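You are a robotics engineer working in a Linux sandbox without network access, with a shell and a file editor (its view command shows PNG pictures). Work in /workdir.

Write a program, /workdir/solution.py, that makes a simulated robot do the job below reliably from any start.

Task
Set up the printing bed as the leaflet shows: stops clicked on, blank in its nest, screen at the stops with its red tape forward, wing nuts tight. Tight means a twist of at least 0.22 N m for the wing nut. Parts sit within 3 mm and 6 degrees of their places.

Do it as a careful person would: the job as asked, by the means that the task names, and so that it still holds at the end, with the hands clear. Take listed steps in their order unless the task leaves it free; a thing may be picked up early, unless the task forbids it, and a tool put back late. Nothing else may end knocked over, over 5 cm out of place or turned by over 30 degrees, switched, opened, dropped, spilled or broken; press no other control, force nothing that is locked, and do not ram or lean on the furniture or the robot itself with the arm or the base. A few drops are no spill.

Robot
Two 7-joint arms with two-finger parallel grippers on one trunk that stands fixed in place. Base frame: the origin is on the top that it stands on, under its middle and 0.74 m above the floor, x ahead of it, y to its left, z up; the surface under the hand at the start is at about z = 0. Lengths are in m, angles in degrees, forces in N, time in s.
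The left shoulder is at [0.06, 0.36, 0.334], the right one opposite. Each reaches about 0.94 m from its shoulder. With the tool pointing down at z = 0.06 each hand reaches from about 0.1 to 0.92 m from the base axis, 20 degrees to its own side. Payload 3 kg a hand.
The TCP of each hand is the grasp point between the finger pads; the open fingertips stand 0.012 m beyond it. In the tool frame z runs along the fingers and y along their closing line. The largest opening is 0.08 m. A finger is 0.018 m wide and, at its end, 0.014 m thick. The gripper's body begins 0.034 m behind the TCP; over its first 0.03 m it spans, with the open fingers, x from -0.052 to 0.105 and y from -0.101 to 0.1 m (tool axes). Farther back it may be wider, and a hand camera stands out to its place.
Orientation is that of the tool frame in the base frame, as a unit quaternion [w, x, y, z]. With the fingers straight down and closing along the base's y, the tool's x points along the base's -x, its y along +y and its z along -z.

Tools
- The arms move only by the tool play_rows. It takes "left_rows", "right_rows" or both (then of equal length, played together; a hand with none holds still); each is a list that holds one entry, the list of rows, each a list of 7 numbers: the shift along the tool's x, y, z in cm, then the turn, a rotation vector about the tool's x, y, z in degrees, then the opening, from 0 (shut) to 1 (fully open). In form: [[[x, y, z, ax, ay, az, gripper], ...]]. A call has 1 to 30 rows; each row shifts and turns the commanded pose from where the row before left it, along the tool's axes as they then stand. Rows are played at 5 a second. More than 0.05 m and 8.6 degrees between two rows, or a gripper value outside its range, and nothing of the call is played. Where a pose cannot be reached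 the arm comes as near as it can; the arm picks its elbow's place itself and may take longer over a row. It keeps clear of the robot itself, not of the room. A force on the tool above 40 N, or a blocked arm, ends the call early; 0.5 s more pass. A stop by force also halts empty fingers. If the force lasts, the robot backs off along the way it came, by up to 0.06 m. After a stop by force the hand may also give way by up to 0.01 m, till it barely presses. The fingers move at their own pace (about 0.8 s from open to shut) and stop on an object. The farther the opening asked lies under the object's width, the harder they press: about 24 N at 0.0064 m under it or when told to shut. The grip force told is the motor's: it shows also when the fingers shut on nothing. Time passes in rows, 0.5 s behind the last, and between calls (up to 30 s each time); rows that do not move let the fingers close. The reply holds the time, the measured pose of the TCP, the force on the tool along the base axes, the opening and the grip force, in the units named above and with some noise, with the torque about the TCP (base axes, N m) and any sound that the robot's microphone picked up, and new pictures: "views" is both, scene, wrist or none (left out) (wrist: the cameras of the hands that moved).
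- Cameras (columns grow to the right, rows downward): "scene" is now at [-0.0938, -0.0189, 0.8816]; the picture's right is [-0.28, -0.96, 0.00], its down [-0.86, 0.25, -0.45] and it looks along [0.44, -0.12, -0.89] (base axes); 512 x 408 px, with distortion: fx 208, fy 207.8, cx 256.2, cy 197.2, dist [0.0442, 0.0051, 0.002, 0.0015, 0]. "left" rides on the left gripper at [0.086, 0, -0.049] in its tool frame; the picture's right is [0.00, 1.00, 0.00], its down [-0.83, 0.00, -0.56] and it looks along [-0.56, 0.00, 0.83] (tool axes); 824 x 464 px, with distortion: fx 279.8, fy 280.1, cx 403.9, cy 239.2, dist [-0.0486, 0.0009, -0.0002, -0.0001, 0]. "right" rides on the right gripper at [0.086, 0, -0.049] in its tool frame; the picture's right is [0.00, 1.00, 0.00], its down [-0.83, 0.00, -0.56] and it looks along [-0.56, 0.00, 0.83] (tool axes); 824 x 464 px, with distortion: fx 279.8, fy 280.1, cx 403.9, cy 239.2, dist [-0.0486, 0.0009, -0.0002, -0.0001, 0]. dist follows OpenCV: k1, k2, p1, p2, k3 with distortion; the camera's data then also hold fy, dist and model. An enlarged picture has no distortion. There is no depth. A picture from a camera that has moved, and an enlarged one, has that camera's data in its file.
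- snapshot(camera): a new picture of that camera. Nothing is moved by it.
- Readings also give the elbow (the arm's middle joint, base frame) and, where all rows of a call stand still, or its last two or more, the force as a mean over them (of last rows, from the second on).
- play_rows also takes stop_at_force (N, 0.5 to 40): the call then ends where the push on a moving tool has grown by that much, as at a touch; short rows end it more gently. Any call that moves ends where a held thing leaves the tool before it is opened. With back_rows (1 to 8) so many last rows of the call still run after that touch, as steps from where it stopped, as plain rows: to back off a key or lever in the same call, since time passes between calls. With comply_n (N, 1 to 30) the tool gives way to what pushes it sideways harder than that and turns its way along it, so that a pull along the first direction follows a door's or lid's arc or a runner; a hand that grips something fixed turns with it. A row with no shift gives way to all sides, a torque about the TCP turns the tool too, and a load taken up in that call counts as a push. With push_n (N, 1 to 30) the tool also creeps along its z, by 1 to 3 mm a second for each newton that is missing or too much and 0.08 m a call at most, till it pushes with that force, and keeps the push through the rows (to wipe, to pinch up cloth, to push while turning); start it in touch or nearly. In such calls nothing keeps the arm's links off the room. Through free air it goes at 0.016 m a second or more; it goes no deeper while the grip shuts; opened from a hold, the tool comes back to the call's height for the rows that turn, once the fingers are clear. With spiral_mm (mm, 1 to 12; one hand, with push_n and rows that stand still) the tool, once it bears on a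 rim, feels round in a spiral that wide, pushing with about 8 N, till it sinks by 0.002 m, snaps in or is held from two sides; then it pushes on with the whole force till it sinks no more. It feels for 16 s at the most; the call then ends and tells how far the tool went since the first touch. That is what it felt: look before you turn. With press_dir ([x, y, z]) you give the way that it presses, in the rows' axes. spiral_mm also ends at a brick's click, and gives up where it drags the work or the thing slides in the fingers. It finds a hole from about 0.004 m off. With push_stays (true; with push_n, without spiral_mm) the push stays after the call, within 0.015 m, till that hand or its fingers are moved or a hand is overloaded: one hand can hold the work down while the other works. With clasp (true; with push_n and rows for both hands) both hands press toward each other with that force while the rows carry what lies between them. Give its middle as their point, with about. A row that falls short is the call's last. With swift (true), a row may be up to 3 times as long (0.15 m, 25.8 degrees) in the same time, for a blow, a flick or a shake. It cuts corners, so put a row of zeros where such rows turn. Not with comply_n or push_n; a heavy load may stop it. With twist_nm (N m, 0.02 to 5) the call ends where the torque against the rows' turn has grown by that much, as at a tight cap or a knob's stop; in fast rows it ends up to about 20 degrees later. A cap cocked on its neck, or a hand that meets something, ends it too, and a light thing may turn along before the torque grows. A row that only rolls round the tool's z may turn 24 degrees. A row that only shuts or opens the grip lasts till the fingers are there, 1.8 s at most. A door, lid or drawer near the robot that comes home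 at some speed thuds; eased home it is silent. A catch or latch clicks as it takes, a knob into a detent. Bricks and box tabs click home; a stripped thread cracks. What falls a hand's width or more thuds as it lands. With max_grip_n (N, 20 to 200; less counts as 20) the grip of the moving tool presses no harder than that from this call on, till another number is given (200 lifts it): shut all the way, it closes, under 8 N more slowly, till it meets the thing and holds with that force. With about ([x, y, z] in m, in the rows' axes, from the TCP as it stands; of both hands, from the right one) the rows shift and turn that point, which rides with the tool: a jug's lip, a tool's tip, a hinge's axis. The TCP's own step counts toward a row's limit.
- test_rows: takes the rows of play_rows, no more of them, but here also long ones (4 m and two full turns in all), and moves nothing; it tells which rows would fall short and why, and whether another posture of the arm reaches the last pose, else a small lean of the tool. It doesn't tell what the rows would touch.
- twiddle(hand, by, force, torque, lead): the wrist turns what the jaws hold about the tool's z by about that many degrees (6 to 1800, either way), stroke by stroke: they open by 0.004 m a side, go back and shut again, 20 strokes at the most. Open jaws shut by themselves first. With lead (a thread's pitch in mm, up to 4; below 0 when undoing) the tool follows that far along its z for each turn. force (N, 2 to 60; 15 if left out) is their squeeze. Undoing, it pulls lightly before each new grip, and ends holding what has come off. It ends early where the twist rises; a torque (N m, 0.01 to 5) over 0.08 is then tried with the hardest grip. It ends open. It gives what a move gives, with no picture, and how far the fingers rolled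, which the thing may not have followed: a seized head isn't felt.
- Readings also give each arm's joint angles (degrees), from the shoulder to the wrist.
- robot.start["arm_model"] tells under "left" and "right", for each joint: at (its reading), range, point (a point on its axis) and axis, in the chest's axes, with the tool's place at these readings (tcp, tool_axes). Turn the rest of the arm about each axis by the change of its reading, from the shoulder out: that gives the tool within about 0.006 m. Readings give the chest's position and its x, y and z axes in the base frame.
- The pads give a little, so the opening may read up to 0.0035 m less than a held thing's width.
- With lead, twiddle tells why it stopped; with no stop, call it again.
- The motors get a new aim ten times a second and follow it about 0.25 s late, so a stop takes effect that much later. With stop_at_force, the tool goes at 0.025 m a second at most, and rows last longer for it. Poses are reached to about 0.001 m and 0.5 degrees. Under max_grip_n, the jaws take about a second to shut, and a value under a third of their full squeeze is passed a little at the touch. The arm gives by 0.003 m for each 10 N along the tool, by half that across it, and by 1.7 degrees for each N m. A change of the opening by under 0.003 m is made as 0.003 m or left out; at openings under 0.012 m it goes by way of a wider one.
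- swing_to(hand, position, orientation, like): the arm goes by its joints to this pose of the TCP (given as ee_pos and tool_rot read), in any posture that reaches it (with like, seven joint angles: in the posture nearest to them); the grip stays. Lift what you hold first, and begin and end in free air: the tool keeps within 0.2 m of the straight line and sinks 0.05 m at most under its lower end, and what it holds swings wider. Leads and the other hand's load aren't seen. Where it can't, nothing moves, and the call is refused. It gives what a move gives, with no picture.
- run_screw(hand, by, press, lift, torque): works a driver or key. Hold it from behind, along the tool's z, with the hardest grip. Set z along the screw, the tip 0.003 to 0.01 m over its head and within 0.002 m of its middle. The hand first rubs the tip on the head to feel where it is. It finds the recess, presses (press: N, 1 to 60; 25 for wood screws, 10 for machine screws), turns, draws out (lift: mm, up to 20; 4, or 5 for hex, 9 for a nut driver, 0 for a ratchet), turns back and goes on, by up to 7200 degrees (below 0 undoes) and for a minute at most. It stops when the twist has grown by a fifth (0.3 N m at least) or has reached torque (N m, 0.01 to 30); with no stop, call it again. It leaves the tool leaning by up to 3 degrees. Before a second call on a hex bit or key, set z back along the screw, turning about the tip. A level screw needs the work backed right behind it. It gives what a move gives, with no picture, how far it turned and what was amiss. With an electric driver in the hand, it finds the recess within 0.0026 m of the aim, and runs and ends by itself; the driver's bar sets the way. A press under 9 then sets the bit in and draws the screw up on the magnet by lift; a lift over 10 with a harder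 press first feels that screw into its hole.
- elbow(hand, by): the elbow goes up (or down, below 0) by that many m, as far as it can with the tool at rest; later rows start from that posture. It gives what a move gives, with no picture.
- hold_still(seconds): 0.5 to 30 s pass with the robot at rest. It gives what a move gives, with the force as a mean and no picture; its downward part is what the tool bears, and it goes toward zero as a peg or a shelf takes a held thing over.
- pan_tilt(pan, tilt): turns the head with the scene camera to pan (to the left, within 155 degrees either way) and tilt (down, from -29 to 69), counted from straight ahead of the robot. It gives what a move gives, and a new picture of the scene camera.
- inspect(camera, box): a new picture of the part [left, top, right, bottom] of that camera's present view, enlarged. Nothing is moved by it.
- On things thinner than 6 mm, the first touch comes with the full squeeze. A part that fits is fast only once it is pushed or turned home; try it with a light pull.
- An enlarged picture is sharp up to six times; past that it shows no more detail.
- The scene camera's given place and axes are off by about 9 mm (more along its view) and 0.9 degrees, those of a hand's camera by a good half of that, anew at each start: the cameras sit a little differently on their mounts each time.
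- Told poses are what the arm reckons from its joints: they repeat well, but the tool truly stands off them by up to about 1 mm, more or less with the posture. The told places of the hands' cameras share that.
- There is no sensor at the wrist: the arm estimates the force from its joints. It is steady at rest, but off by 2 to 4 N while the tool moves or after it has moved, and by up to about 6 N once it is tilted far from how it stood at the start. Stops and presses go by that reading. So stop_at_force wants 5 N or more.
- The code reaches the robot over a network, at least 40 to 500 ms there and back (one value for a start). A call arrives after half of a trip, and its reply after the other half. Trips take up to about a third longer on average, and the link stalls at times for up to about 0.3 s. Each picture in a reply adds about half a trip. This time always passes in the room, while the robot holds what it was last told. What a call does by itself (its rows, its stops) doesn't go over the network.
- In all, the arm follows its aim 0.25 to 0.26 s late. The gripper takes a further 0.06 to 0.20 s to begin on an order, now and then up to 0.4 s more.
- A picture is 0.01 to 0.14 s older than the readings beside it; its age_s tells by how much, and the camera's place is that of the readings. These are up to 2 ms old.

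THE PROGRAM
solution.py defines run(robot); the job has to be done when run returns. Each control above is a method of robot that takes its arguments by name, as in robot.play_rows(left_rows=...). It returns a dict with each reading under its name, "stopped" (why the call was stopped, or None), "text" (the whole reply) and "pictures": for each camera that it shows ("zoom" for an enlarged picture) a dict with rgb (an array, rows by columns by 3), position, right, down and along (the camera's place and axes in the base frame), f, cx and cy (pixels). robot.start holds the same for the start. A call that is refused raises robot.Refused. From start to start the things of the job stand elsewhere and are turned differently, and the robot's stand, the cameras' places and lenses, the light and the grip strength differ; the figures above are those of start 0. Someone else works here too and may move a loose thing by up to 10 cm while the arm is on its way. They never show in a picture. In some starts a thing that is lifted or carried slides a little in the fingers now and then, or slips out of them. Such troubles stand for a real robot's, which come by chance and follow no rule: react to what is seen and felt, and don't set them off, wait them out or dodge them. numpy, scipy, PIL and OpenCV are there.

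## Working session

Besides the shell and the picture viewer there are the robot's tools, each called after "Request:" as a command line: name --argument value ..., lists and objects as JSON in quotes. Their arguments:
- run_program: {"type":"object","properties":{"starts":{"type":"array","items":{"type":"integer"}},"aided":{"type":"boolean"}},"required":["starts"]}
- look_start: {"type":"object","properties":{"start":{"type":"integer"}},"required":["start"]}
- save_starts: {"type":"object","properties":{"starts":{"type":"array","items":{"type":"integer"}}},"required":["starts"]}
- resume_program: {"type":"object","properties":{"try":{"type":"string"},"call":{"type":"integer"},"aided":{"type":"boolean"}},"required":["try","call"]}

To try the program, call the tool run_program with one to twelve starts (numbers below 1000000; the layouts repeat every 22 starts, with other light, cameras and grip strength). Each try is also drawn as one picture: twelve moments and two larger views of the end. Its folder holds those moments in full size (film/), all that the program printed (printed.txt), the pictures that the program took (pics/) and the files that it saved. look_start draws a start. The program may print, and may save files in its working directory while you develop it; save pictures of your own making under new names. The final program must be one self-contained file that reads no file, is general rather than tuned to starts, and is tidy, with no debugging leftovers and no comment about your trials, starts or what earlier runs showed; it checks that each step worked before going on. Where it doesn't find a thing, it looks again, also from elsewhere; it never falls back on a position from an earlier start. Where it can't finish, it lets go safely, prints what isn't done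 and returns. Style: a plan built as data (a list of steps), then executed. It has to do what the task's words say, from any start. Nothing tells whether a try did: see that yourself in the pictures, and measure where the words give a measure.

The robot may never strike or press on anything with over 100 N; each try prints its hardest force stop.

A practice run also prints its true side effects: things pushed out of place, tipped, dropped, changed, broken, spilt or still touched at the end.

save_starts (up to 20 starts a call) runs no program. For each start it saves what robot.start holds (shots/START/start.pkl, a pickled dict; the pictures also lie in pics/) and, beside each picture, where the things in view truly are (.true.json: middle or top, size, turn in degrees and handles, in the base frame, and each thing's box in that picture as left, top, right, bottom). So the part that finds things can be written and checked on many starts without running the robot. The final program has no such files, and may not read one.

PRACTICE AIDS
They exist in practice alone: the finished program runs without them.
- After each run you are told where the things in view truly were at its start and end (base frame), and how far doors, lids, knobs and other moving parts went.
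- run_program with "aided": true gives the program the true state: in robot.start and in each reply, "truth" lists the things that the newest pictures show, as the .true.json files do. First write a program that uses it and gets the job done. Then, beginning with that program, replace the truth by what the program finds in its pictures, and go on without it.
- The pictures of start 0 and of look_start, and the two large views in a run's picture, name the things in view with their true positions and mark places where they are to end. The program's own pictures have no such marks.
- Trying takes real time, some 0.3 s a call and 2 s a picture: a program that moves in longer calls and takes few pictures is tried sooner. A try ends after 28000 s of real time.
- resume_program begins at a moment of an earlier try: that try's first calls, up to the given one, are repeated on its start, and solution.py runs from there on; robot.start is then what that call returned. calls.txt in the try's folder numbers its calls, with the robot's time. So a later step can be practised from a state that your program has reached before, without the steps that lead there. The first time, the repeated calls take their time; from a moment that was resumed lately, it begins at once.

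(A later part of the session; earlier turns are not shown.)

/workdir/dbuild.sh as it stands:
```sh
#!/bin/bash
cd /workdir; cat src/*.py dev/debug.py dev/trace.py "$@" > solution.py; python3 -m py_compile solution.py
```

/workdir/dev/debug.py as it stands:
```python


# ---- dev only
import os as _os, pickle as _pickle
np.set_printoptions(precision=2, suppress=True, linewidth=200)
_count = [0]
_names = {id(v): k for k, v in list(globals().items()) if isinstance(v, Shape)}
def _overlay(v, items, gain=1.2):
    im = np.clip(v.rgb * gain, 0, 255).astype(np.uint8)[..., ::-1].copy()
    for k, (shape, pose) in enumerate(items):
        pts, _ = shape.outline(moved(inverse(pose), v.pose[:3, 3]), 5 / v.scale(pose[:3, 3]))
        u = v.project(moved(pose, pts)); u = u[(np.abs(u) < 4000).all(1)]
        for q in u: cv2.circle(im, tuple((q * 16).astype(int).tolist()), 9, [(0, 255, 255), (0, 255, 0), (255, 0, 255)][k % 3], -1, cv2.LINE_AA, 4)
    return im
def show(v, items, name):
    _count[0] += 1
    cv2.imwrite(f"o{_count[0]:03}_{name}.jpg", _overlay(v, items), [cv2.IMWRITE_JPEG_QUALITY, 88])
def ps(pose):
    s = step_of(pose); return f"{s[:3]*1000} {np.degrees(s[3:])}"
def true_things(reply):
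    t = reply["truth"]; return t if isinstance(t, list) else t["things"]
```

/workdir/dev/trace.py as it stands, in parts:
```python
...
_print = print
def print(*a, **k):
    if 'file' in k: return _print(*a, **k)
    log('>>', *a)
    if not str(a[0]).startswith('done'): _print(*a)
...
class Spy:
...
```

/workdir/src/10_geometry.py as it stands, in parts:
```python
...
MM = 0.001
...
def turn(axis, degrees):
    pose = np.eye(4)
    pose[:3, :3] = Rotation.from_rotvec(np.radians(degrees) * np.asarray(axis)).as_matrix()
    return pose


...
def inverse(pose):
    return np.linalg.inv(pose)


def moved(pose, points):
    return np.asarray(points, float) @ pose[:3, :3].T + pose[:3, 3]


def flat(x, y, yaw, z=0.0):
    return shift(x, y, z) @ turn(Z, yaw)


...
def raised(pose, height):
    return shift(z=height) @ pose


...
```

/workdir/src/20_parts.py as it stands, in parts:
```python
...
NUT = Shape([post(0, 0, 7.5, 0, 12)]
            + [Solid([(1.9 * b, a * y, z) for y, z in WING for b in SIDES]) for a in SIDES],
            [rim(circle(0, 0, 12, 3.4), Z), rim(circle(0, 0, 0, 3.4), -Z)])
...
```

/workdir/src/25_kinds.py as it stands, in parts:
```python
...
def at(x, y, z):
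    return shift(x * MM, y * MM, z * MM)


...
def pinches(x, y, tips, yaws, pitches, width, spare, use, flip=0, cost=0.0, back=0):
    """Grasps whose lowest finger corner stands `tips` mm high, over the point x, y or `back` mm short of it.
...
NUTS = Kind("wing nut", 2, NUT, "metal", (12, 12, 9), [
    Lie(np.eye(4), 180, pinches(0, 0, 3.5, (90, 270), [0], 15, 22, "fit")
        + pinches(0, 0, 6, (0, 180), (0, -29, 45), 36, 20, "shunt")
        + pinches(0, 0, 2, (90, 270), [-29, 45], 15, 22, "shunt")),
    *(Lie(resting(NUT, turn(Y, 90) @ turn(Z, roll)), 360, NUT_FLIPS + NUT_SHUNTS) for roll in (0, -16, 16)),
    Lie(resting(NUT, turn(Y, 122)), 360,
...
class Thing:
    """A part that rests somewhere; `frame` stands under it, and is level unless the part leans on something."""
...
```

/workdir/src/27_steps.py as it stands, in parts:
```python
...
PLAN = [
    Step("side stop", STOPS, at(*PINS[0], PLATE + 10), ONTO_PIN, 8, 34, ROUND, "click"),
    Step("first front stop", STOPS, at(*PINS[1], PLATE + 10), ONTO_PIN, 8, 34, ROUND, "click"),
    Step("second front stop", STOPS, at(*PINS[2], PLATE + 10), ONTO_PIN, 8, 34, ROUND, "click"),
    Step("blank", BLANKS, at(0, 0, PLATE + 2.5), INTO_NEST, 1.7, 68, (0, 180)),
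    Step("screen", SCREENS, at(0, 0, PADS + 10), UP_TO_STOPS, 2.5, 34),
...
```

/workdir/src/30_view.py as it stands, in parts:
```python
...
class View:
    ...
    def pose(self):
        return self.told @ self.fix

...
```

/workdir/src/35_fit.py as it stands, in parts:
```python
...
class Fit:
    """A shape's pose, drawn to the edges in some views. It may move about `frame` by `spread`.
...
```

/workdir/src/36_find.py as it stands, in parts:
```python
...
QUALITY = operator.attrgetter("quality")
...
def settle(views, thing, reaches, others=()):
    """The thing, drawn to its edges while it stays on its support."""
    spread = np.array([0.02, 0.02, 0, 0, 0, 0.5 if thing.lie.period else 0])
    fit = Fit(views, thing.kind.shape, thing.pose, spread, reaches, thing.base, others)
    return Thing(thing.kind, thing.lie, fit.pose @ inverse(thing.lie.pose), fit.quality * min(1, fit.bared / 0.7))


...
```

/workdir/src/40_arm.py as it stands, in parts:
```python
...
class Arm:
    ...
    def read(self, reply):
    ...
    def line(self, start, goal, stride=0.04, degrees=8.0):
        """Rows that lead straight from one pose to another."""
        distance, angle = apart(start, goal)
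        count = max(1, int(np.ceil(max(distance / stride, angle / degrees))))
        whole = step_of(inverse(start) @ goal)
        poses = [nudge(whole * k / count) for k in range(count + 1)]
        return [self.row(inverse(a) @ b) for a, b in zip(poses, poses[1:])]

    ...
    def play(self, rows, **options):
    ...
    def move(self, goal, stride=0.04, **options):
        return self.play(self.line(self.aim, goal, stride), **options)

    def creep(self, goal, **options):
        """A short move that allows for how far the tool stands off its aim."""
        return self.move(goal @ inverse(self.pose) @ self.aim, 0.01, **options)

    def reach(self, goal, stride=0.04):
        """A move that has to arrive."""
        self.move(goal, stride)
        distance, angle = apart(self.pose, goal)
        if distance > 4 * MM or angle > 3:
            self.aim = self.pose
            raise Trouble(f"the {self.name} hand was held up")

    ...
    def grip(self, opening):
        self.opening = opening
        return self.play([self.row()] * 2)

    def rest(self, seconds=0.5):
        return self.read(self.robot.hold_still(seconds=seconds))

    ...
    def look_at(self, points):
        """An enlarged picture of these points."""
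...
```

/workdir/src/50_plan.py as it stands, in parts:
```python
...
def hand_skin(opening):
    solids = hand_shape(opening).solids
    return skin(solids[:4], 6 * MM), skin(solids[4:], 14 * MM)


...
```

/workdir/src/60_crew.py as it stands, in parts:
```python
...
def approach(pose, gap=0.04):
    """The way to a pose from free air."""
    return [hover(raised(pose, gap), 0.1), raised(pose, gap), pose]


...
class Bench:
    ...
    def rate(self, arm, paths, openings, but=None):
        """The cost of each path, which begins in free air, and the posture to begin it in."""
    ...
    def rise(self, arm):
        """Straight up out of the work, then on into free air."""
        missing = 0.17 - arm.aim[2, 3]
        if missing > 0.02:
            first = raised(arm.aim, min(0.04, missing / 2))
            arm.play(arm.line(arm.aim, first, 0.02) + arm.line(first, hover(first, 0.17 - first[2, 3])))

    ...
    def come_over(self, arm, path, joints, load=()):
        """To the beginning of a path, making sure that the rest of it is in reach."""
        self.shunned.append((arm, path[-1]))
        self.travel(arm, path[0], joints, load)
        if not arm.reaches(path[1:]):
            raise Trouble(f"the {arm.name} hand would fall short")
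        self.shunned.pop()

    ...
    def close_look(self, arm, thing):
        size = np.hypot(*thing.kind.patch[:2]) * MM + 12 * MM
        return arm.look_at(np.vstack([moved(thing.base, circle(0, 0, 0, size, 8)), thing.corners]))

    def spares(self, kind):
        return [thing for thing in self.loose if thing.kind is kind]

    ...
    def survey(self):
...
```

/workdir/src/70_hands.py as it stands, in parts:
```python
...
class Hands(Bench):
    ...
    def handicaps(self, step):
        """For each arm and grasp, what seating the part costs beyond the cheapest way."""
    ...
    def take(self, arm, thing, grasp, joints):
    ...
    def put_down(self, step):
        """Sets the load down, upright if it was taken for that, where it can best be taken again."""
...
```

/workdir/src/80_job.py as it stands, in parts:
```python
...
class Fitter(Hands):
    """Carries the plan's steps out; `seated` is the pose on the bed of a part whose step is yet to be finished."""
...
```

```bash
cd /workdir && cat > dev/x10.py <<'EOF'


def run(robot):
    robot = Spy(robot)
    b = Fitter(robot); b.survey()
    step = PLAN[7]
    for _ in range(6):
        try:
            H = b.handicaps(step)
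            ways = [w for t in b.spares(NUTS) for w in b.ways([t], H, ("shunt",), but=t)]
            w = min(ways, key=lambda w: w.cost); b.take(w.arm, w.thing, w.grasp, w.joints); b.put_down(step); break
        except Trouble: 
            if b.load: b.put_down(step); break
    spot = b.loose[-1].frame
    variants = [(0, 38, -0.5, 0, 0), (0, 45, -0.5, 0, 0), (0, 38, -0.5, 0, 31.5), (0, 30, -0.5, 0, 0), (180, -12, -0.5, 0, 0), (180, -27, -0.5, 0, 0), (0, 38, -0.5, 6, 0), (0, 38, 1.5, 0, 31.5), (0, 52, -0.5, 0, 0)]
    k0 = int(robot.start['left_ee_pos'][0] * 1e4) % len(variants)
    arm = None
    for v in variants[k0:] + variants[:k0]:
        yaw, pitch, tips, roll, opening = v
        try:
            r = robot.snapshot(camera=(arm or w.arm).name)
            t = min([t for t in true_things(r) if t['name'] == 'wing nut'], key=lambda t: np.linalg.norm(np.array(t['centre'][:2]) - spot[:2, 3]))
            if abs(t['tilt'] - 90) > 10: _print('nut not lying', t['tilt']); break
            spot = flat(*t['centre'][:2], t['yaw'] - 90)
            safe = pinches(2.5, 0, 2, [yaw], [pitch], 36, 12, "shunt")[0]
            rated = [(*[x[0] for x in b.rate(a, [approach(spot @ safe.tool)], safe.gape, b.loose[-1])], a) for a in b.skilled]
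            c, j, arm = min(rated, key=lambda e: e[0] - 2 * (e[2] is arm))
            if not np.isfinite(c): _print(v, 'out of reach'); continue
            b.come_over(arm, approach(spot @ safe.tool), j); arm.grip(safe.gape)
            arm.reach(raised(spot @ safe.tool, 0.04), 0.03)
            view = b.close_look(arm, Thing(NUTS, NUTS.lies[1], spot))
            thing = max((settle([view], Thing(NUTS, l, spot), (4, 3, 2, 1.2, 0.7)) for l in NUTS.lies[1:4]), key=QUALITY)
            which = [l is thing.lie for l in NUTS.lies].index(True)
            g = pinches(2.5, 0, tips + 21 * np.sin(np.radians(roll)) + 17 * np.sin(np.radians(roll)), [yaw], [pitch], 36, 12, "shunt")[0]
            pivot = at(0, 0, 7.5)
            goal = thing.frame @ pivot @ turn(X, {1: 0, 2: -1, 3: 1}[which] * roll) @ inverse(pivot) @ g.tool
            low = moved(goal, hand_skin(g.gape)[0])[:, 2].min()
            goal = raised(goal, tips * MM - low)
            arm.creep(raised(goal, 0.012)); arm.creep(goal, stop_at_force=12)
            off = (arm.pose[2, 3] - goal[2, 3]) * 1000; F = arm.force[2]
            held = inverse(arm.pose) @ thing.pose
            arm.grip(opening * MM); widths = [round(arm.width * 1000, 1)]; rolls = []
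            def measure():
                view = arm.look_at(moved(arm.pose @ held, NUT.corners * 1.3))
                f = Fit([view], NUT, view.tool @ held, np.array([.003, .001, .003, .2, .2, .2]), (3, 2, 1.2, .6, .4))
                show(view, [(NUT, f.pose)], 'x')
                rolls.append((round(np.degrees(np.arcsin((inverse(view.tool) @ f.pose)[1, 0]))), round(f.quality, 2)))
            lost = ''
            try:
                arm.move(raised(arm.aim, 0.02), 0.02); measure()
                for k in range(4):
                    top = arm.aim
                    arm.play(arm.line(top, raised(top, 0.04) @ turn(Z, 8)) + arm.line(raised(top, 0.04) @ turn(Z, 8), top)); arm.rest(3.0); widths.append(round(arm.width * 1000, 1))
                measure()
                arm.creep(raised(goal, 0.0015))
            except Trouble: lost = 'LOST'
            arm.grip(g.gape); b.rise(arm)
            _print(v, 'lie', which, f'off {off:.1f} F {F}', widths, [(int(a), c) for a, c in rolls], lost)
        except Trouble as e: _print(v, 'trouble', e)
    _print('grip', robot.play_rows(left_rows=[[[0,0,0,0,0,0,0]]*6], views='none')['left_finger_force'])
EOF
./dbuild.sh dev/x10.py && python3 - <<'EOF'
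exec(open('/workdir/dev/load.py').read())
for l in NUTS.lies[1:4]: print(moved(l.pose,[[0,.0176,.013]])*1000)
print(moved(turn(X,6),[[0,1,0]]))
EOF
```

```text
[[ 2.7 17.6  7.5]]
[[ 2.7   16.918  2.623]]
[[ 2.7   16.918 12.325]]
[[0.    0.995 0.105]]
```

Request:
run_program --starts '[0,1,3,4,6,10,12,20]' --aided true

```text
start 0: the program ran to its end; ended at 466 s after 296 calls; force stops 1, the hardest at 40 N; side effects: none; picture: runs/028_start0/film.png
truly, at the start (base frame, m): printing bed middle [0.355, -0.13, 0.037], turned -90.0 degrees; sign blank middle [0.248, 0.138, 0.015], turned -63.0 degrees; printing screen middle [0.423, -0.454, 0.01], turned -95.0 degrees; clamp strap middle [0.163, -0.073, 0.005], turned -144.0 degrees; clamp strap middle [0.477, 0.141, 0.005], turned -77.0 degrees; register stop middle [0.221, 0.015, 0.01], turned -12.0 degrees; register stop middle [0.355, 0.099, 0.01], turned 99.0 degrees; register stop middle [0.482, 0.203, 0.01], turned -82.0 degrees; wing nut middle [0.202, -0.206, 0.008], turned -52.0 degrees; wing nut middle [0.298, -0.373, 0.008], turned 17.0 degrees; printing leaflet middle [0.655, -0.19, 0.133], turned -88.0 degrees; reflective tape roll middle [0.62, -0.55, 0.013], turned 180.0 degrees; reflective tape roll middle [0.7, -0.48, 0.013], turned 180.0 degrees; reflective tape roll middle [0.61, -0.67, 0.013], turned 180.0 degrees; reflective tape roll middle [0.72, -0.6, 0.013], turned 180.0 degrees
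truly, at the end (base frame, m): printing bed middle [0.355, -0.13, 0.037], turned -90.0 degrees; sign blank middle [0.248, 0.138, 0.015], turned -63.0 degrees; printing screen middle [0.423, -0.454, 0.01], turned -95.0 degrees; clamp strap middle [0.163, -0.073, 0.005], turned -144.0 degrees; clamp strap middle [0.477, 0.141, 0.005], turned -77.0 degrees; register stop middle [0.221, 0.015, 0.01], turned -12.0 degrees; register stop middle [0.355, 0.099, 0.01], turned 99.0 degrees; register stop middle [0.482, 0.203, 0.01], turned -82.0 degrees; wing nut middle [0.547, 0.3, 0.007], turned -1.0 degrees; wing nut middle [0.298, -0.373, 0.008], turned 17.0 degrees; wooden block middle [0.248, 0.138, 0.006], turned -63.0 degrees
(180, -12, -0.5, 0, 0) lie 3 off 0.9 F 3.2 [34.3, 34.3, 34.3, 34.2, 34.2] [(-17, 0.43), (-17, 0.42)] 
(180, -27, -0.5, 0, 0) lie 3 off 0.8 F 2.2 [34.3, 34.3, 34.3, 34.3, 34.3] [(-16, 0.62), (-16, 0.61)] 
(0, 38, -0.5, 6, 0) lie 3 off 0.8 F 1.4 [34.7, 34.7, 34.7, 34.7, 34.7] [(14, 0.59), (14, 0.59)] 
(0, 38, 1.5, 0, 31.5) lie 3 off -1.3 F -0.3 [34.8, 34.8, 34.8, 34.7, 34.7] [(17, 0.62), (18, 0.62)] 
(0, 52, -0.5, 0, 0) lie 3 off 0.8 F 2.3 [34.7, 34.5, 34.3, 34.3, 34.3] [(13, 0.66), (12, 0.64)] 
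(0, 38, -0.5, 0, 0) lie 3 off 0.9 F 0.0 [34.3, 34.3, 34.3, 34.3, 34.3] [(18, 0.64), (19, 0.62)] 
(0, 45, -0.5, 0, 0) lie 3 off 0.7 F 3.3 [34.5, 34.5, 34.5, 34.3, 34.3] [(12, 0.54), (12, 0.55)] 
(0, 38, -0.5, 0, 31.5) lie 3 off 1.0 F 1.8 [34.7, 34.7, 34.7, 34.7, 34.7] [(18, 0.62), (18, 0.63)] 
(0, 30, -0.5, 0, 0) lie 3 off 0.7 F 1.0 [34.3, 34.3, 34.3, 34.3, 34.3] [(19, 0.6), (19, 0.61)] 
grip 18.5

start 1: the program ran to its end; ended at 541 s after 293 calls; force stops 0; side effects: none; picture: runs/028_start1/film.png
truly, at the start (base frame, m): printing bed middle [0.355, -0.13, 0.037], turned -90.0 degrees; sign blank middle [0.251, 0.137, 0.015], turned -76.0 degrees; printing screen middle [0.438, -0.44, 0.01], turned -121.0 degrees; clamp strap middle [0.376, 0.178, 0.005], turned 131.0 degrees; clamp strap middle [0.282, 0.255, 0.005], turned -22.0 degrees; register stop middle [0.436, 0.087, 0.01], turned 101.0 degrees; register stop middle [0.381, 0.1, 0.01], turned -50.0 degrees; register stop middle [0.464, 0.184, 0.01], turned -105.0 degrees; wing nut middle [0.263, -0.373, 0.008], turned 89.0 degrees; printing leaflet middle [0.642, -0.017, 0.133], turned -80.0 degrees; reflective tape roll middle [0.62, -0.55, 0.013], turned 180.0 degrees; reflective tape roll middle [0.7, -0.48, 0.013], turned 180.0 degrees; reflective tape roll middle [0.61, -0.67, 0.013], turned 180.0 degrees; reflective tape roll middle [0.72, -0.6, 0.013], turned 180.0 degrees
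truly, at the end (base frame, m): printing bed middle [0.355, -0.13, 0.037], turned -90.0 degrees; sign blank middle [0.251, 0.137, 0.015], turned -76.0 degrees; printing screen middle [0.438, -0.44, 0.01], turned -121.0 degrees; clamp strap middle [0.376, 0.178, 0.005], turned 131.0 degrees; clamp strap middle [0.282, 0.255, 0.005], turned -22.0 degrees; register stop middle [0.436, 0.087, 0.01], turned 101.0 degrees; register stop middle [0.381, 0.1, 0.01], turned -50.0 degrees; register stop middle [0.464, 0.184, 0.01], turned -105.0 degrees; wing nut middle [0.485, 0.297, 0.007], turned 119.0 degrees; wing nut middle [0.23, -0.504, 0.008], turned -34.0 degrees; printing leaflet middle [0.642, -0.017, 0.133], turned -80.0 degrees
(0, 52, -0.5, 0, 0) lie 3 off 0.4 F -0.3 [34.2, 34.2, 34.2, 34.2, 34.2] [(16, 0.76), (16, 0.77)] 
(0, 38, -0.5, 0, 0) lie 3 off 0.3 F 1.2 [34.5, 34.5, 34.5, 34.5, 34.5] [(16, 0.64), (16, 0.64)] 
(0, 45, -0.5, 0, 0) lie 3 off 0.4 F 3.5 [34.2, 34.2, 34.2, 34.2, 34.2] [(7, 0.45), (10, 0.37)] 
(0, 38, -0.5, 0, 31.5) lie 3 off 0.6 F 2.2 [34.8, 34.8, 34.8, 34.8, 34.8] [(17, 0.64), (18, 0.65)] 
(0, 30, -0.5, 0, 0) lie 3 off 0.4 F 0.5 [34.2, 34.2, 34.2, 34.2, 34.2] [(17, 0.66), (18, 0.65)] 
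(180, -12, -0.5, 0, 0) lie 3 off 0.3 F 1.8 [34.2, 34.2, 34.2, 34.2, 34.2] [(-17, 0.71), (-18, 0.72)] 
(180, -27, -0.5, 0, 0) lie 3 off 0.4 F 1.1 [34.2, 34.2, 34.2, 34.2, 34.2] [(-18, 0.73), (-18, 0.7)] 
(0, 38, -0.5, 6, 0) lie 3 off 0.4 F 2.6 [34.8, 34.8, 34.8, 34.8, 34.8] [(11, 0.58), (11, 0.58)] 
(0, 38, 1.5, 0, 31.5) lie 3 off -0.5 F 0.8 [34.8, 34.8, 34.8, 34.8, 34.8] [(17, 0.63), (17, 0.64)] 
grip 20.5

start 3: the program ran to its end; ended at 548 s after 294 calls; force stops 1, the hardest at 40 N; side effects: none; picture: runs/028_start3/film.png
truly, at the start (base frame, m): printing bed middle [0.355, -0.13, 0.037], turned -90.0 degrees; sign blank middle [0.283, 0.164, 0.015], turned -88.0 degrees; printing screen middle [0.44, -0.422, 0.01], turned -177.0 degrees; clamp strap middle [0.132, -0.036, 0.005], turned 149.0 degrees; clamp strap middle [0.506, 0.07, 0.005], turned 84.0 degrees; register stop middle [0.32, 0.07, 0.01], turned 177.0 degrees; register stop middle [0.274, 0.049, 0.01], turned -151.0 degrees; register stop middle [0.442, 0.107, 0.01], turned 165.0 degrees; wing nut middle [0.296, -0.363, 0.008], turned -3.0 degrees; wing nut middle [0.226, -0.49, 0.008], turned 141.0 degrees; printing leaflet middle [0.681, -0.096, 0.133], turned -90.0 degrees; reflective tape roll middle [0.62, -0.55, 0.013], turned -180.0 degrees; reflective tape roll middle [0.7, -0.48, 0.013], turned -180.0 degrees; reflective tape roll middle [0.61, -0.67, 0.013], turned -180.0 degrees
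truly, at the end (base frame, m): printing bed middle [0.355, -0.13, 0.037], turned -90.0 degrees; sign blank middle [0.283, 0.164, 0.015], turned -88.0 degrees; printing screen middle [0.44, -0.422, 0.01], turned -177.0 degrees; clamp strap middle [0.132, -0.036, 0.005], turned 149.0 degrees; clamp strap middle [0.506, 0.07, 0.005], turned 84.0 degrees; register stop middle [0.32, 0.07, 0.01], turned 177.0 degrees; register stop middle [0.274, 0.049, 0.01], turned -151.0 degrees; register stop middle [0.442, 0.107, 0.01], turned 165.0 degrees; wing nut middle [0.54, 0.259, 0.007], turned -2.0 degrees; wing nut middle [0.226, -0.49, 0.008], turned 141.0 degrees; printing leaflet middle [0.681, -0.096, 0.133], turned -90.0 degrees
(0, 30, -0.5, 0, 0) lie 3 off 0.8 F 3.1 [34.3, 34.3, 34.3, 34.3, 34.3] [(17, 0.54), (17, 0.52)] 
(180, -12, -0.5, 0, 0) lie 3 off 0.6 F 2.6 [34.1, 34.1, 34.1, 34.1, 34.1] [(-17, 0.45), (-18, 0.44)] 
(180, -27, -0.5, 0, 0) lie 3 off 1.0 F 2.4 [34.3, 34.1, 34.1, 34.1, 34.1] [(-16, 0.53), (-16, 0.5)] 
(0, 38, -0.5, 6, 0) lie 3 off 0.7 F 2.3 [34.5, 34.5, 34.5, 34.5, 34.5] [(15, 0.54), (15, 0.53)] 
(0, 38, 1.5, 0, 31.5) lie 3 off -0.6 F 0.9 [34.5, 34.5, 34.5, 34.5, 34.5] [(4, 0.33), (4, 0.31)] 
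(0, 52, -0.5, 0, 0) lie 3 off 0.5 F 1.9 [34.1, 34.1, 34.1, 34.1, 34.1] [(14, 0.73), (14, 0.72)] 
(0, 38, -0.5, 0, 0) lie 3 off 0.8 F 0.5 [34.1, 34.1, 34.1, 34.1, 34.1] [(19, 0.6), (19, 0.59)] 
(0, 45, -0.5, 0, 0) lie 3 off 0.7 F 2.0 [34.3, 34.3, 34.3, 34.3, 34.3] [(9, 0.5), (10, 0.5)] 
(0, 38, -0.5, 0, 31.5) lie 3 off 0.9 F 6.0 [34.5, 34.5, 34.5, 34.5, 34.5] [(18, 0.6), (18, 0.59)] 
grip 21.5

start 4: the program ran to its end; ended at 501 s after 292 calls; force stops 1, the hardest at 40 N; side effects: none; picture: runs/028_start4/film.png
truly, at the start (base frame, m): printing bed middle [0.361, -0.112, 0.037], turned 86.0 degrees; sign blank middle [0.268, 0.155, 0.015], turned -105.0 degrees; printing screen middle [0.455, -0.428, 0.01], turned -82.0 degrees; clamp strap middle [0.101, 0.059, 0.005], turned 28.0 degrees; clamp strap middle [0.519, 0.058, 0.005], turned -173.0 degrees; register stop middle [0.343, 0.065, 0.01], turned 165.0 degrees; register stop middle [0.455, 0.108, 0.01], turned 148.0 degrees; register stop middle [0.349, 0.105, 0.01], turned -38.0 degrees; wing nut middle [0.316, -0.339, 0.008], turned 100.0 degrees; printing leaflet middle [0.677, -0.127, 0.133], turned -90.0 degrees; reflective tape roll middle [0.62, -0.55, 0.013], turned -180.0 degrees; reflective tape roll middle [0.61, -0.67, 0.013], turned -180.0 degrees; reflective tape roll middle [0.7, -0.48, 0.013], turned -180.0 degrees; reflective tape roll middle [0.72, -0.6, 0.013], turned -180.0 degrees
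truly, at the end (base frame, m): printing bed middle [0.361, -0.112, 0.037], turned 86.0 degrees; sign blank middle [0.268, 0.155, 0.015], turned -105.0 degrees; printing screen middle [0.455, -0.428, 0.01], turned -82.0 degrees; clamp strap middle [0.101, 0.059, 0.005], turned 28.0 degrees; clamp strap middle [0.519, 0.058, 0.005], turned -173.0 degrees; register stop middle [0.343, 0.065, 0.01], turned 165.0 degrees; register stop middle [0.455, 0.108, 0.01], turned 148.0 degrees; register stop middle [0.349, 0.105, 0.01], turned -38.0 degrees; wing nut middle [0.225, -0.384, 0.008], turned -60.0 degrees; wing nut middle [0.538, 0.221, 0.007], turned 119.0 degrees; printing leaflet middle [0.677, -0.127, 0.133], turned -90.0 degrees
(180, -12, -0.5, 0, 0) lie 3 off 1.1 F 4.1 [33.6, 33.6, 33.6, 33.6, 33.6] [(-18, 0.7), (-18, 0.69)] 
(180, -27, -0.5, 0, 0) lie 3 off 0.8 F 5.8 [34.0, 34.0, 34.0, 34.0, 34.0] [(-17, 0.73), (-18, 0.72)] 
(0, 38, -0.5, 6, 0) lie 3 off 0.8 F 3.5 [34.0, 34.0, 34.0, 34.0, 34.0] [(12, 0.55), (12, 0.56)] 
(0, 38, 1.5, 0, 31.5) lie 3 off 0.2 F 0.5 [34.4, 34.4, 34.4, 34.4, 34.4] [(17, 0.59), (17, 0.59)] 
(0, 52, -0.5, 0, 0) lie 3 off 0.7 F 4.0 [34.0, 34.0, 34.0, 34.0, 34.0] [(16, 0.74), (16, 0.73)] 
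(0, 38, -0.5, 0, 0) lie 3 off 0.7 F 0.8 [34.0, 34.0, 34.0, 34.0, 34.0] [(17, 0.58), (17, 0.57)] 
(0, 45, -0.5, 0, 0) lie 3 off 0.7 F 5.8 [34.0, 34.0, 34.0, 34.0, 34.0] [(17, 0.63), (18, 0.63)] 
(0, 38, -0.5, 0, 31.5) lie 3 off 0.8 F 5.8 [34.4, 34.4, 34.4, 34.4, 34.4] [(18, 0.58), (18, 0.58)] 
(0, 30, -0.5, 0, 0) lie 3 off 0.9 F 3.8 [34.0, 34.0, 34.0, 34.0, 34.0] [(16, 0.54), (16, 0.53)] 
grip 32.1

start 6: the program crashed; ended at 154 s after 75 calls; force stops 0; side effects: none; picture: runs/028_start6/film.png
truly, at the start (base frame, m): printing bed middle [0.414, -0.137, 0.037], turned -1.0 degrees; sign blank middle [0.264, 0.113, 0.015], turned -88.0 degrees; printing screen middle [0.404, -0.405, 0.01], turned 45.0 degrees; clamp strap middle [0.17, 0.093, 0.005], turned 149.0 degrees; clamp strap middle [0.519, 0.189, 0.005], turned -74.0 degrees; register stop middle [0.261, 0.005, 0.01], turned 31.0 degrees; register stop middle [0.368, 0.049, 0.01], turned -116.0 degrees; register stop middle [0.424, 0.263, 0.01], turned -55.0 degrees; wing nut middle [0.153, -0.231, 0.008], turned 146.0 degrees; printing leaflet middle [0.679, -0.13, 0.133], turned -90.0 degrees; reflective tape roll middle [0.62, -0.55, 0.013], turned -180.0 degrees
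truly, at the end (base frame, m): printing bed middle [0.414, -0.137, 0.037], turned -1.0 degrees; sign blank middle [0.264, 0.113, 0.015], turned -88.0 degrees; printing screen middle [0.404, -0.405, 0.01], turned 45.0 degrees; clamp strap middle [0.17, 0.093, 0.005], turned 149.0 degrees; clamp strap middle [0.519, 0.189, 0.005], turned -74.0 degrees; register stop middle [0.261, 0.005, 0.01], turned 31.0 degrees; register stop middle [0.368, 0.049, 0.01], turned -116.0 degrees; register stop middle [0.424, 0.263, 0.01], turned -55.0 degrees; wing nut middle [0.152, -0.234, 0.011], turned 146.0 degrees; wing nut middle [0.18, -0.406, 0.008], turned -65.0 degrees; wooden block middle [0.264, 0.113, 0.006], turned -88.0 degrees
Traceback (most recent call last):
  File "solution.py", line 1988, in run
    w = min(ways, key=lambda w: w.cost); b.take(w.arm, w.thing, w.grasp, w.joints); b.put_down(step); break
                                         ~~~~~~^^^^^^^^^^^^^^^^^^^^^^^^^^^^^^^^^^^
  File "solution.py", line 1890, in w
    r = orig(*a, **k); fn(r, *a, **k); return r
  File "solution.py", line 1482, in take
    self.rise(arm)
    ~~~~~~~~~^^^^^
  File "solution.py", line 1166, in rise
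    arm.play(arm.line(arm.aim, first, 0.02) + arm.line(first, hover(first, 0.17 - first[2, 3])))
    ~~~~~~~~^^^^^^^^^^^^^^^^^^^^^^^^^^^^^^^^^^^^^^^^^^^^^^^^^^^^^^^^^^^^^^^^^^^^^^^^^^^^^^^^^^^^
  File "solution.py", line 1890, in w
    r = orig(*a, **k); fn(r, *a, **k); return r
  File "solution.py", line 881, in play
    if self.follow(reply, aim)["stopped"]:
       ~~~~~~~~~~~^^^^^^^^^^^^
  File "solution.py", line 872, in follow
    raise Trouble(f"the {self.name} hand has lost its hold")
<run_path>.Trouble: the left hand has lost its hold

During handling of the above exception, another exception occurred:

Traceback (most recent call last):
  File "solution.py", line 1990, in run
    if b.load: b.put_down(step); break
               ~~~~~~~~~~^^^^^^
  File "solution.py", line 1890, in w
    r = orig(*a, **k); fn(r, *a, **k); return r
  File "solution.py", line 1555, in put_down
    self.mind_load()
    ~~~~~~~~~~~~~~^^
  File "solution.py", line 1931, in _mind
    try: return _ml(b, view)
                ~~~^^^^^^^^^
  File "solution.py", line 1490, in mind_load
    raise Trouble(f"the {load.kind.name} has slipped out of the fingers")
<run_path>.Trouble: the wing nut has slipped out of the fingers

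start 10: the program crashed; ended at 140 s after 74 calls; force stops 0; side effects: none; picture: runs/028_start10/film.png
truly, at the start (base frame, m): printing bed middle [0.382, -0.036, 0.037], turned -171.0 degrees; sign blank middle [0.258, 0.249, 0.015], turned -86.0 degrees; printing screen middle [0.441, -0.338, 0.01], turned -20.0 degrees; clamp strap middle [0.124, 0.213, 0.005], turned -53.0 degrees; clamp strap middle [0.502, 0.236, 0.005], turned -162.0 degrees; register stop middle [0.407, 0.166, 0.01], turned 27.0 degrees; register stop middle [0.446, 0.259, 0.01], turned 71.0 degrees; register stop middle [0.438, 0.355, 0.01], turned 87.0 degrees; wing nut middle [0.098, -0.22, 0.008], turned 18.0 degrees; wing nut middle [0.24, -0.265, 0.008], turned 62.0 degrees; printing leaflet middle [0.68, -0.032, 0.133], turned -90.0 degrees; reflective tape roll middle [0.7, -0.38, 0.013], turned 180.0 degrees; reflective tape roll middle [0.62, -0.45, 0.013], turned 180.0 degrees; reflective tape roll middle [0.72, -0.5, 0.013], turned 180.0 degrees
truly, at the end (base frame, m): printing bed middle [0.382, -0.036, 0.037], turned -171.0 degrees; sign blank middle [0.258, 0.249, 0.015], turned -86.0 degrees; printing screen middle [0.441, -0.338, 0.01], turned -20.0 degrees; clamp strap middle [0.124, 0.213, 0.005], turned -53.0 degrees; clamp strap middle [0.502, 0.236, 0.005], turned -162.0 degrees; register stop middle [0.407, 0.166, 0.01], turned 27.0 degrees; register stop middle [0.446, 0.259, 0.01], turned 71.0 degrees; register stop middle [0.438, 0.355, 0.01], turned 87.0 degrees; wing nut middle [0.098, -0.22, 0.008], turned 18.0 degrees; wing nut middle [0.241, -0.262, 0.007], turned 62.0 degrees
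Traceback (most recent call last):
  File "solution.py", line 1988, in run
    w = min(ways, key=lambda w: w.cost); b.take(w.arm, w.thing, w.grasp, w.joints); b.put_down(step); break
                                         ~~~~~~^^^^^^^^^^^^^^^^^^^^^^^^^^^^^^^^^^^
  File "solution.py", line 1890, in w
    r = orig(*a, **k); fn(r, *a, **k); return r
  File "solution.py", line 1482, in take
    self.rise(arm)
    ~~~~~~~~~^^^^^
  File "solution.py", line 1166, in rise
    arm.play(arm.line(arm.aim, first, 0.02) + arm.line(first, hover(first, 0.17 - first[2, 3])))
    ~~~~~~~~^^^^^^^^^^^^^^^^^^^^^^^^^^^^^^^^^^^^^^^^^^^^^^^^^^^^^^^^^^^^^^^^^^^^^^^^^^^^^^^^^^^^
  File "solution.py", line 1890, in w
    r = orig(*a, **k); fn(r, *a, **k); return r
  File "solution.py", line 881, in play
    if self.follow(reply, aim)["stopped"]:
       ~~~~~~~~~~~^^^^^^^^^^^^
  File "solution.py", line 872, in follow
    raise Trouble(f"the {self.name} hand has lost its hold")
<run_path>.Trouble: the left hand has lost its hold

During handling of the above exception, another exception occurred:

Traceback (most recent call last):
  File "solution.py", line 1990, in run
    if b.load: b.put_down(step); break
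               ~~~~~~~~~~^^^^^^
  File "solution.py", line 1890, in w
    r = orig(*a, **k); fn(r, *a, **k); return r
  File "solution.py", line 1555, in put_down
    self.mind_load()
    ~~~~~~~~~~~~~~^^
  File "solution.py", line 1931, in _mind
    try: return _ml(b, view)
                ~~~^^^^^^^^^
  File "solution.py", line 1490, in mind_load
    raise Trouble(f"the {load.kind.name} has slipped out of the fingers")
<run_path>.Trouble: the wing nut has slipped out of the fingers

start 12: the program ran to its end; ended at 552 s after 326 calls; force stops 1, the hardest at 40 N; side effects: none; picture: runs/028_start12/film.png
truly, at the start (base frame, m): printing bed middle [0.358, -0.115, 0.037], turned -1.0 degrees; sign blank middle [0.259, 0.133, 0.015], turned -94.0 degrees; printing screen middle [0.397, -0.466, 0.01], turned -21.0 degrees; clamp strap middle [0.395, 0.182, 0.005], turned 16.0 degrees; clamp strap middle [0.571, 0.156, 0.005], turned 138.0 degrees; register stop middle [0.452, 0.051, 0.01], turned 178.0 degrees; register stop middle [0.26, 0.039, 0.01], turned -151.0 degrees; register stop middle [0.498, 0.229, 0.01], turned -161.0 degrees; wing nut middle [0.249, -0.397, 0.008], turned -10.0 degrees; printing leaflet middle [0.663, -0.144, 0.133], turned -91.0 degrees; reflective tape roll middle [0.62, -0.55, 0.013], turned -180.0 degrees
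truly, at the end (base frame, m): printing bed middle [0.358, -0.115, 0.037], turned -1.0 degrees; sign blank middle [0.259, 0.133, 0.015], turned -94.0 degrees; printing screen middle [0.397, -0.466, 0.01], turned -21.0 degrees; clamp strap middle [0.395, 0.182, 0.005], turned 16.0 degrees; clamp strap middle [0.571, 0.156, 0.005], turned 138.0 degrees; register stop middle [0.452, 0.051, 0.01], turned 178.0 degrees; register stop middle [0.26, 0.039, 0.01], turned -151.0 degrees; wing nut middle [0.548, 0.34, 0.007], turned -64.0 degrees
(0, 52, -0.5, 0, 0) lie 3 off 0.6 F 1.1 [34.1, 34.1, 34.0, 34.0, 34.0] [(15, 0.62), (15, 0.62)] 
(0, 38, -0.5, 0, 0) lie 3 off 0.8 F -2.6 [34.1, 34.1, 34.1, 34.1, 34.1] [(17, 0.56), (17, 0.57)] 
(0, 45, -0.5, 0, 0) lie 3 off 1.1 F -0.2 [34.3, 34.3, 34.3, 34.2, 34.2] [(19, 0.43), (19, 0.42)] 
(0, 38, -0.5, 0, 31.5) lie 3 off 0.9 F -1.4 [34.6, 34.6, 34.6, 34.6, 34.6] [(20, 0.42), (21, 0.43)] 
(0, 30, -0.5, 0, 0) lie 3 off 0.9 F 0.9 [34.1, 34.1, 34.1, 34.1, 34.1] [(17, 0.63), (17, 0.64)] 
(180, -12, -0.5, 0, 0) lie 3 off 0.7 F 3.2 [34.1, 34.1, 34.1, 34.0, 34.0] [(-17, 0.54), (-18, 0.54)] 
(180, -27, -0.5, 0, 0) lie 3 off 0.6 F 2.4 [33.8, 33.8, 33.8, 33.8, 33.8] [(-18, 0.72), (-19, 0.72)] 
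(0, 38, -0.5, 6, 0) lie 3 off 0.6 F 1.9 [34.8, 34.8, 34.8, 34.8, 34.8] [(10, 0.49), (10, 0.5)] 
(0, 38, 1.5, 0, 31.5) lie 3 off 0.5 F -1.2 [34.6, 34.6, 34.6, 34.6, 34.6] [(16, 0.54), (17, 0.53)] 
grip 25.4

start 20: the program ran to its end; ended at 435 s after 291 calls; force stops 0; side effects: none; picture: runs/028_start20/film.png
truly, at the start (base frame, m): printing bed middle [0.39, -0.137, 0.037], turned 167.0 degrees; sign blank middle [0.261, 0.079, 0.015], turned -73.0 degrees; printing screen middle [0.494, -0.503, 0.01], turned -90.0 degrees; clamp strap middle [0.419, 0.151, 0.005], turned 19.0 degrees; clamp strap middle [0.562, 0.166, 0.005], turned -129.0 degrees; register stop middle [0.532, 0.025, 0.01], turned -92.0 degrees; register stop middle [0.421, 0.032, 0.01], turned 85.0 degrees; register stop middle [0.376, 0.082, 0.01], turned -165.0 degrees; wing nut middle [0.18, -0.212, 0.008], turned 42.0 degrees; wing nut middle [0.381, -0.464, 0.008], turned 108.0 degrees; reflective tape roll middle [0.62, -0.55, 0.013], turned -180.0 degrees; printing leaflet middle [0.672, -0.164, 0.133], turned -90.0 degrees; reflective tape roll middle [0.61, -0.67, 0.013], turned -180.0 degrees; reflective tape roll middle [0.7, -0.48, 0.013], turned -180.0 degrees; reflective tape roll middle [0.72, -0.6, 0.013], turned -180.0 degrees; reflective tape roll middle [0.71, -0.72, 0.013], turned 180.0 degrees
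truly, at the end (base frame, m): printing bed middle [0.39, -0.137, 0.037], turned 167.0 degrees; sign blank middle [0.261, 0.079, 0.015], turned -73.0 degrees; printing screen middle [0.494, -0.503, 0.01], turned -90.0 degrees; clamp strap middle [0.419, 0.151, 0.005], turned 19.0 degrees; clamp strap middle [0.562, 0.166, 0.005], turned -129.0 degrees; register stop middle [0.532, 0.025, 0.01], turned -92.0 degrees; register stop middle [0.421, 0.032, 0.01], turned 85.0 degrees; register stop middle [0.376, 0.082, 0.01], turned -165.0 degrees; wing nut middle [0.18, -0.212, 0.008], turned 42.0 degrees; wing nut middle [0.317, -0.628, 0.007], turned 60.0 degrees; steel die middle [0.285, -0.83, 0.008], turned -93.0 degrees; steel die middle [0.39, -0.84, 0.008], turned -87.0 degrees; reflective tape roll middle [0.61, -0.67, 0.013], turned -180.0 degrees; steel die middle [0.285, -0.91, 0.008], turned -96.0 degrees; steel die middle [0.39, -0.92, 0.008], turned -90.0 degrees; reflective tape roll middle [0.62, -0.55, 0.013], turned -180.0 degrees
(0, 30, -0.5, 0, 0) lie 2 off 0.8 F 3.9 [34.3, 34.3, 34.3, 34.3, 34.3] [(-18, 0.61), (-18, 0.61)] 
(180, -12, -0.5, 0, 0) lie 2 off 1.2 F 5.3 [34.2, 34.2, 34.2, 34.2, 34.2] [(17, 0.66), (17, 0.65)] 
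(180, -27, -0.5, 0, 0) lie 2 off 0.8 F 2.3 [34.3, 34.3, 34.3, 34.3, 34.3] [(16, 0.76), (16, 0.76)] 
(0, 38, -0.5, 6, 0) lie 2 off 0.9 F 1.3 [34.8, 34.8, 34.8, 34.8, 34.8] [(-11, 0.57), (-11, 0.57)] 
(0, 38, 1.5, 0, 31.5) lie 2 off 0.1 F -0.1 [34.7, 34.7, 34.7, 34.7, 34.7] [(-19, 0.63), (-19, 0.63)] 
(0, 52, -0.5, 0, 0) lie 3 off 0.6 F 3.1 [34.2, 34.2, 34.2, 34.2, 34.2] [(12, 0.69), (12, 0.67)] 
(0, 38, -0.5, 0, 0) lie 3 off 0.8 F 4.2 [34.3, 34.3, 34.3, 34.3, 34.3] [(17, 0.65), (16, 0.65)] 
(0, 45, -0.5, 0, 0) lie 3 off 0.9 F 1.6 [34.3, 34.3, 34.3, 34.3, 34.3] [(0, 0.48), (12, 0.42)] 
(0, 38, -0.5, 0, 31.5) lie 3 off 0.9 F 3.6 [34.7, 34.7, 34.7, 34.7, 34.7] [(17, 0.66), (17, 0.66)] 
grip 21.2
```

```bash
cd /workdir; ls; wc -l src/*.py dev/*.py; cat build.sh dbuild.sh; cat /tmp/sub.py /tmp/tr.sh
```

```text
__pycache__
build.sh
dbuild.sh
dev
mont.py
pics
runs
shots
solution.py
src
start0
   166 src/10_geometry.py
    53 src/20_parts.py
   139 src/25_kinds.py
    38 src/27_steps.py
   121 src/30_view.py
    46 src/35_fit.py
   173 src/36_find.py
   239 src/40_arm.py
   133 src/50_plan.py
   228 src/60_crew.py
   237 src/70_hands.py
   241 src/80_job.py
    13 src/90_main.py
    31 dev/col.py
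    21 dev/debug.py
    77 dev/devlib.py
    43 dev/load.py
    23 dev/meas.py
    74 dev/meas2.py
    29 dev/t_find.py
    13 dev/t_fit.py
    28 dev/t_job.py
    23 dev/t_land.py
    14 dev/t_map.py
    12 dev/t_plan.py
    16 dev/t_probe.py
    24 dev/t_reach.py
    24 dev/t_rec.py
    17 dev/t_tape.py
   129 dev/trace.py
    32 dev/x1.py
    60 dev/x10.py
    16 dev/x2.py
    30 dev/x3.py
    35 dev/x4.py
    17 dev/x5.py
    23 dev/x6.py
    24 dev/x7.py
    24 dev/x8.py
    41 dev/x9.py
  2727 total
#!/bin/bash
cd /workdir
if [ -z "$1" ]; then cat src/*.py > solution.py; else cat src/[0-8]*.py "$@" > solution.py; fi
python3 -m py_compile solution.py
#!/bin/bash
cd /workdir; cat src/*.py dev/debug.py dev/trace.py "$@" > solution.py; python3 -m py_compile solution.py
def sub(f,a,b):
    f='/workdir/'+f; s=open(f).read(); assert s.count(a)==1,(f,a,s.count(a))
    open(f,'w').write(s.replace(a,b))
def between(f,a,z,b):
    f='/workdir/'+f; s=open(f).read(); assert s.count(a)==1,(f,a,s.count(a)); i=s.index(a); j=s.index(z,i) if z else len(s)
    open(f,'w').write(s[:i]+b+s[j:])
#!/bin/bash
# usage: tr.sh dir from-pattern nlines
f=/workdir/runs/$1/trace.txt
n=$(grep -n -m1 -- "$2" $f | cut -d: -f1)
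sed -n "$n,$((n+$3))p" $f | sed -e 's/np.float64//g' -e "s/\[('ng bed.*\(('ng nut.*\)/\1/" -e "s/, ('[^']*', \[[^]]*\], [-0-9]*, [0-9]*)\]$/&/" | grep -v '>> [a-z ]*: ' | cut -c1-${4:-190}
```

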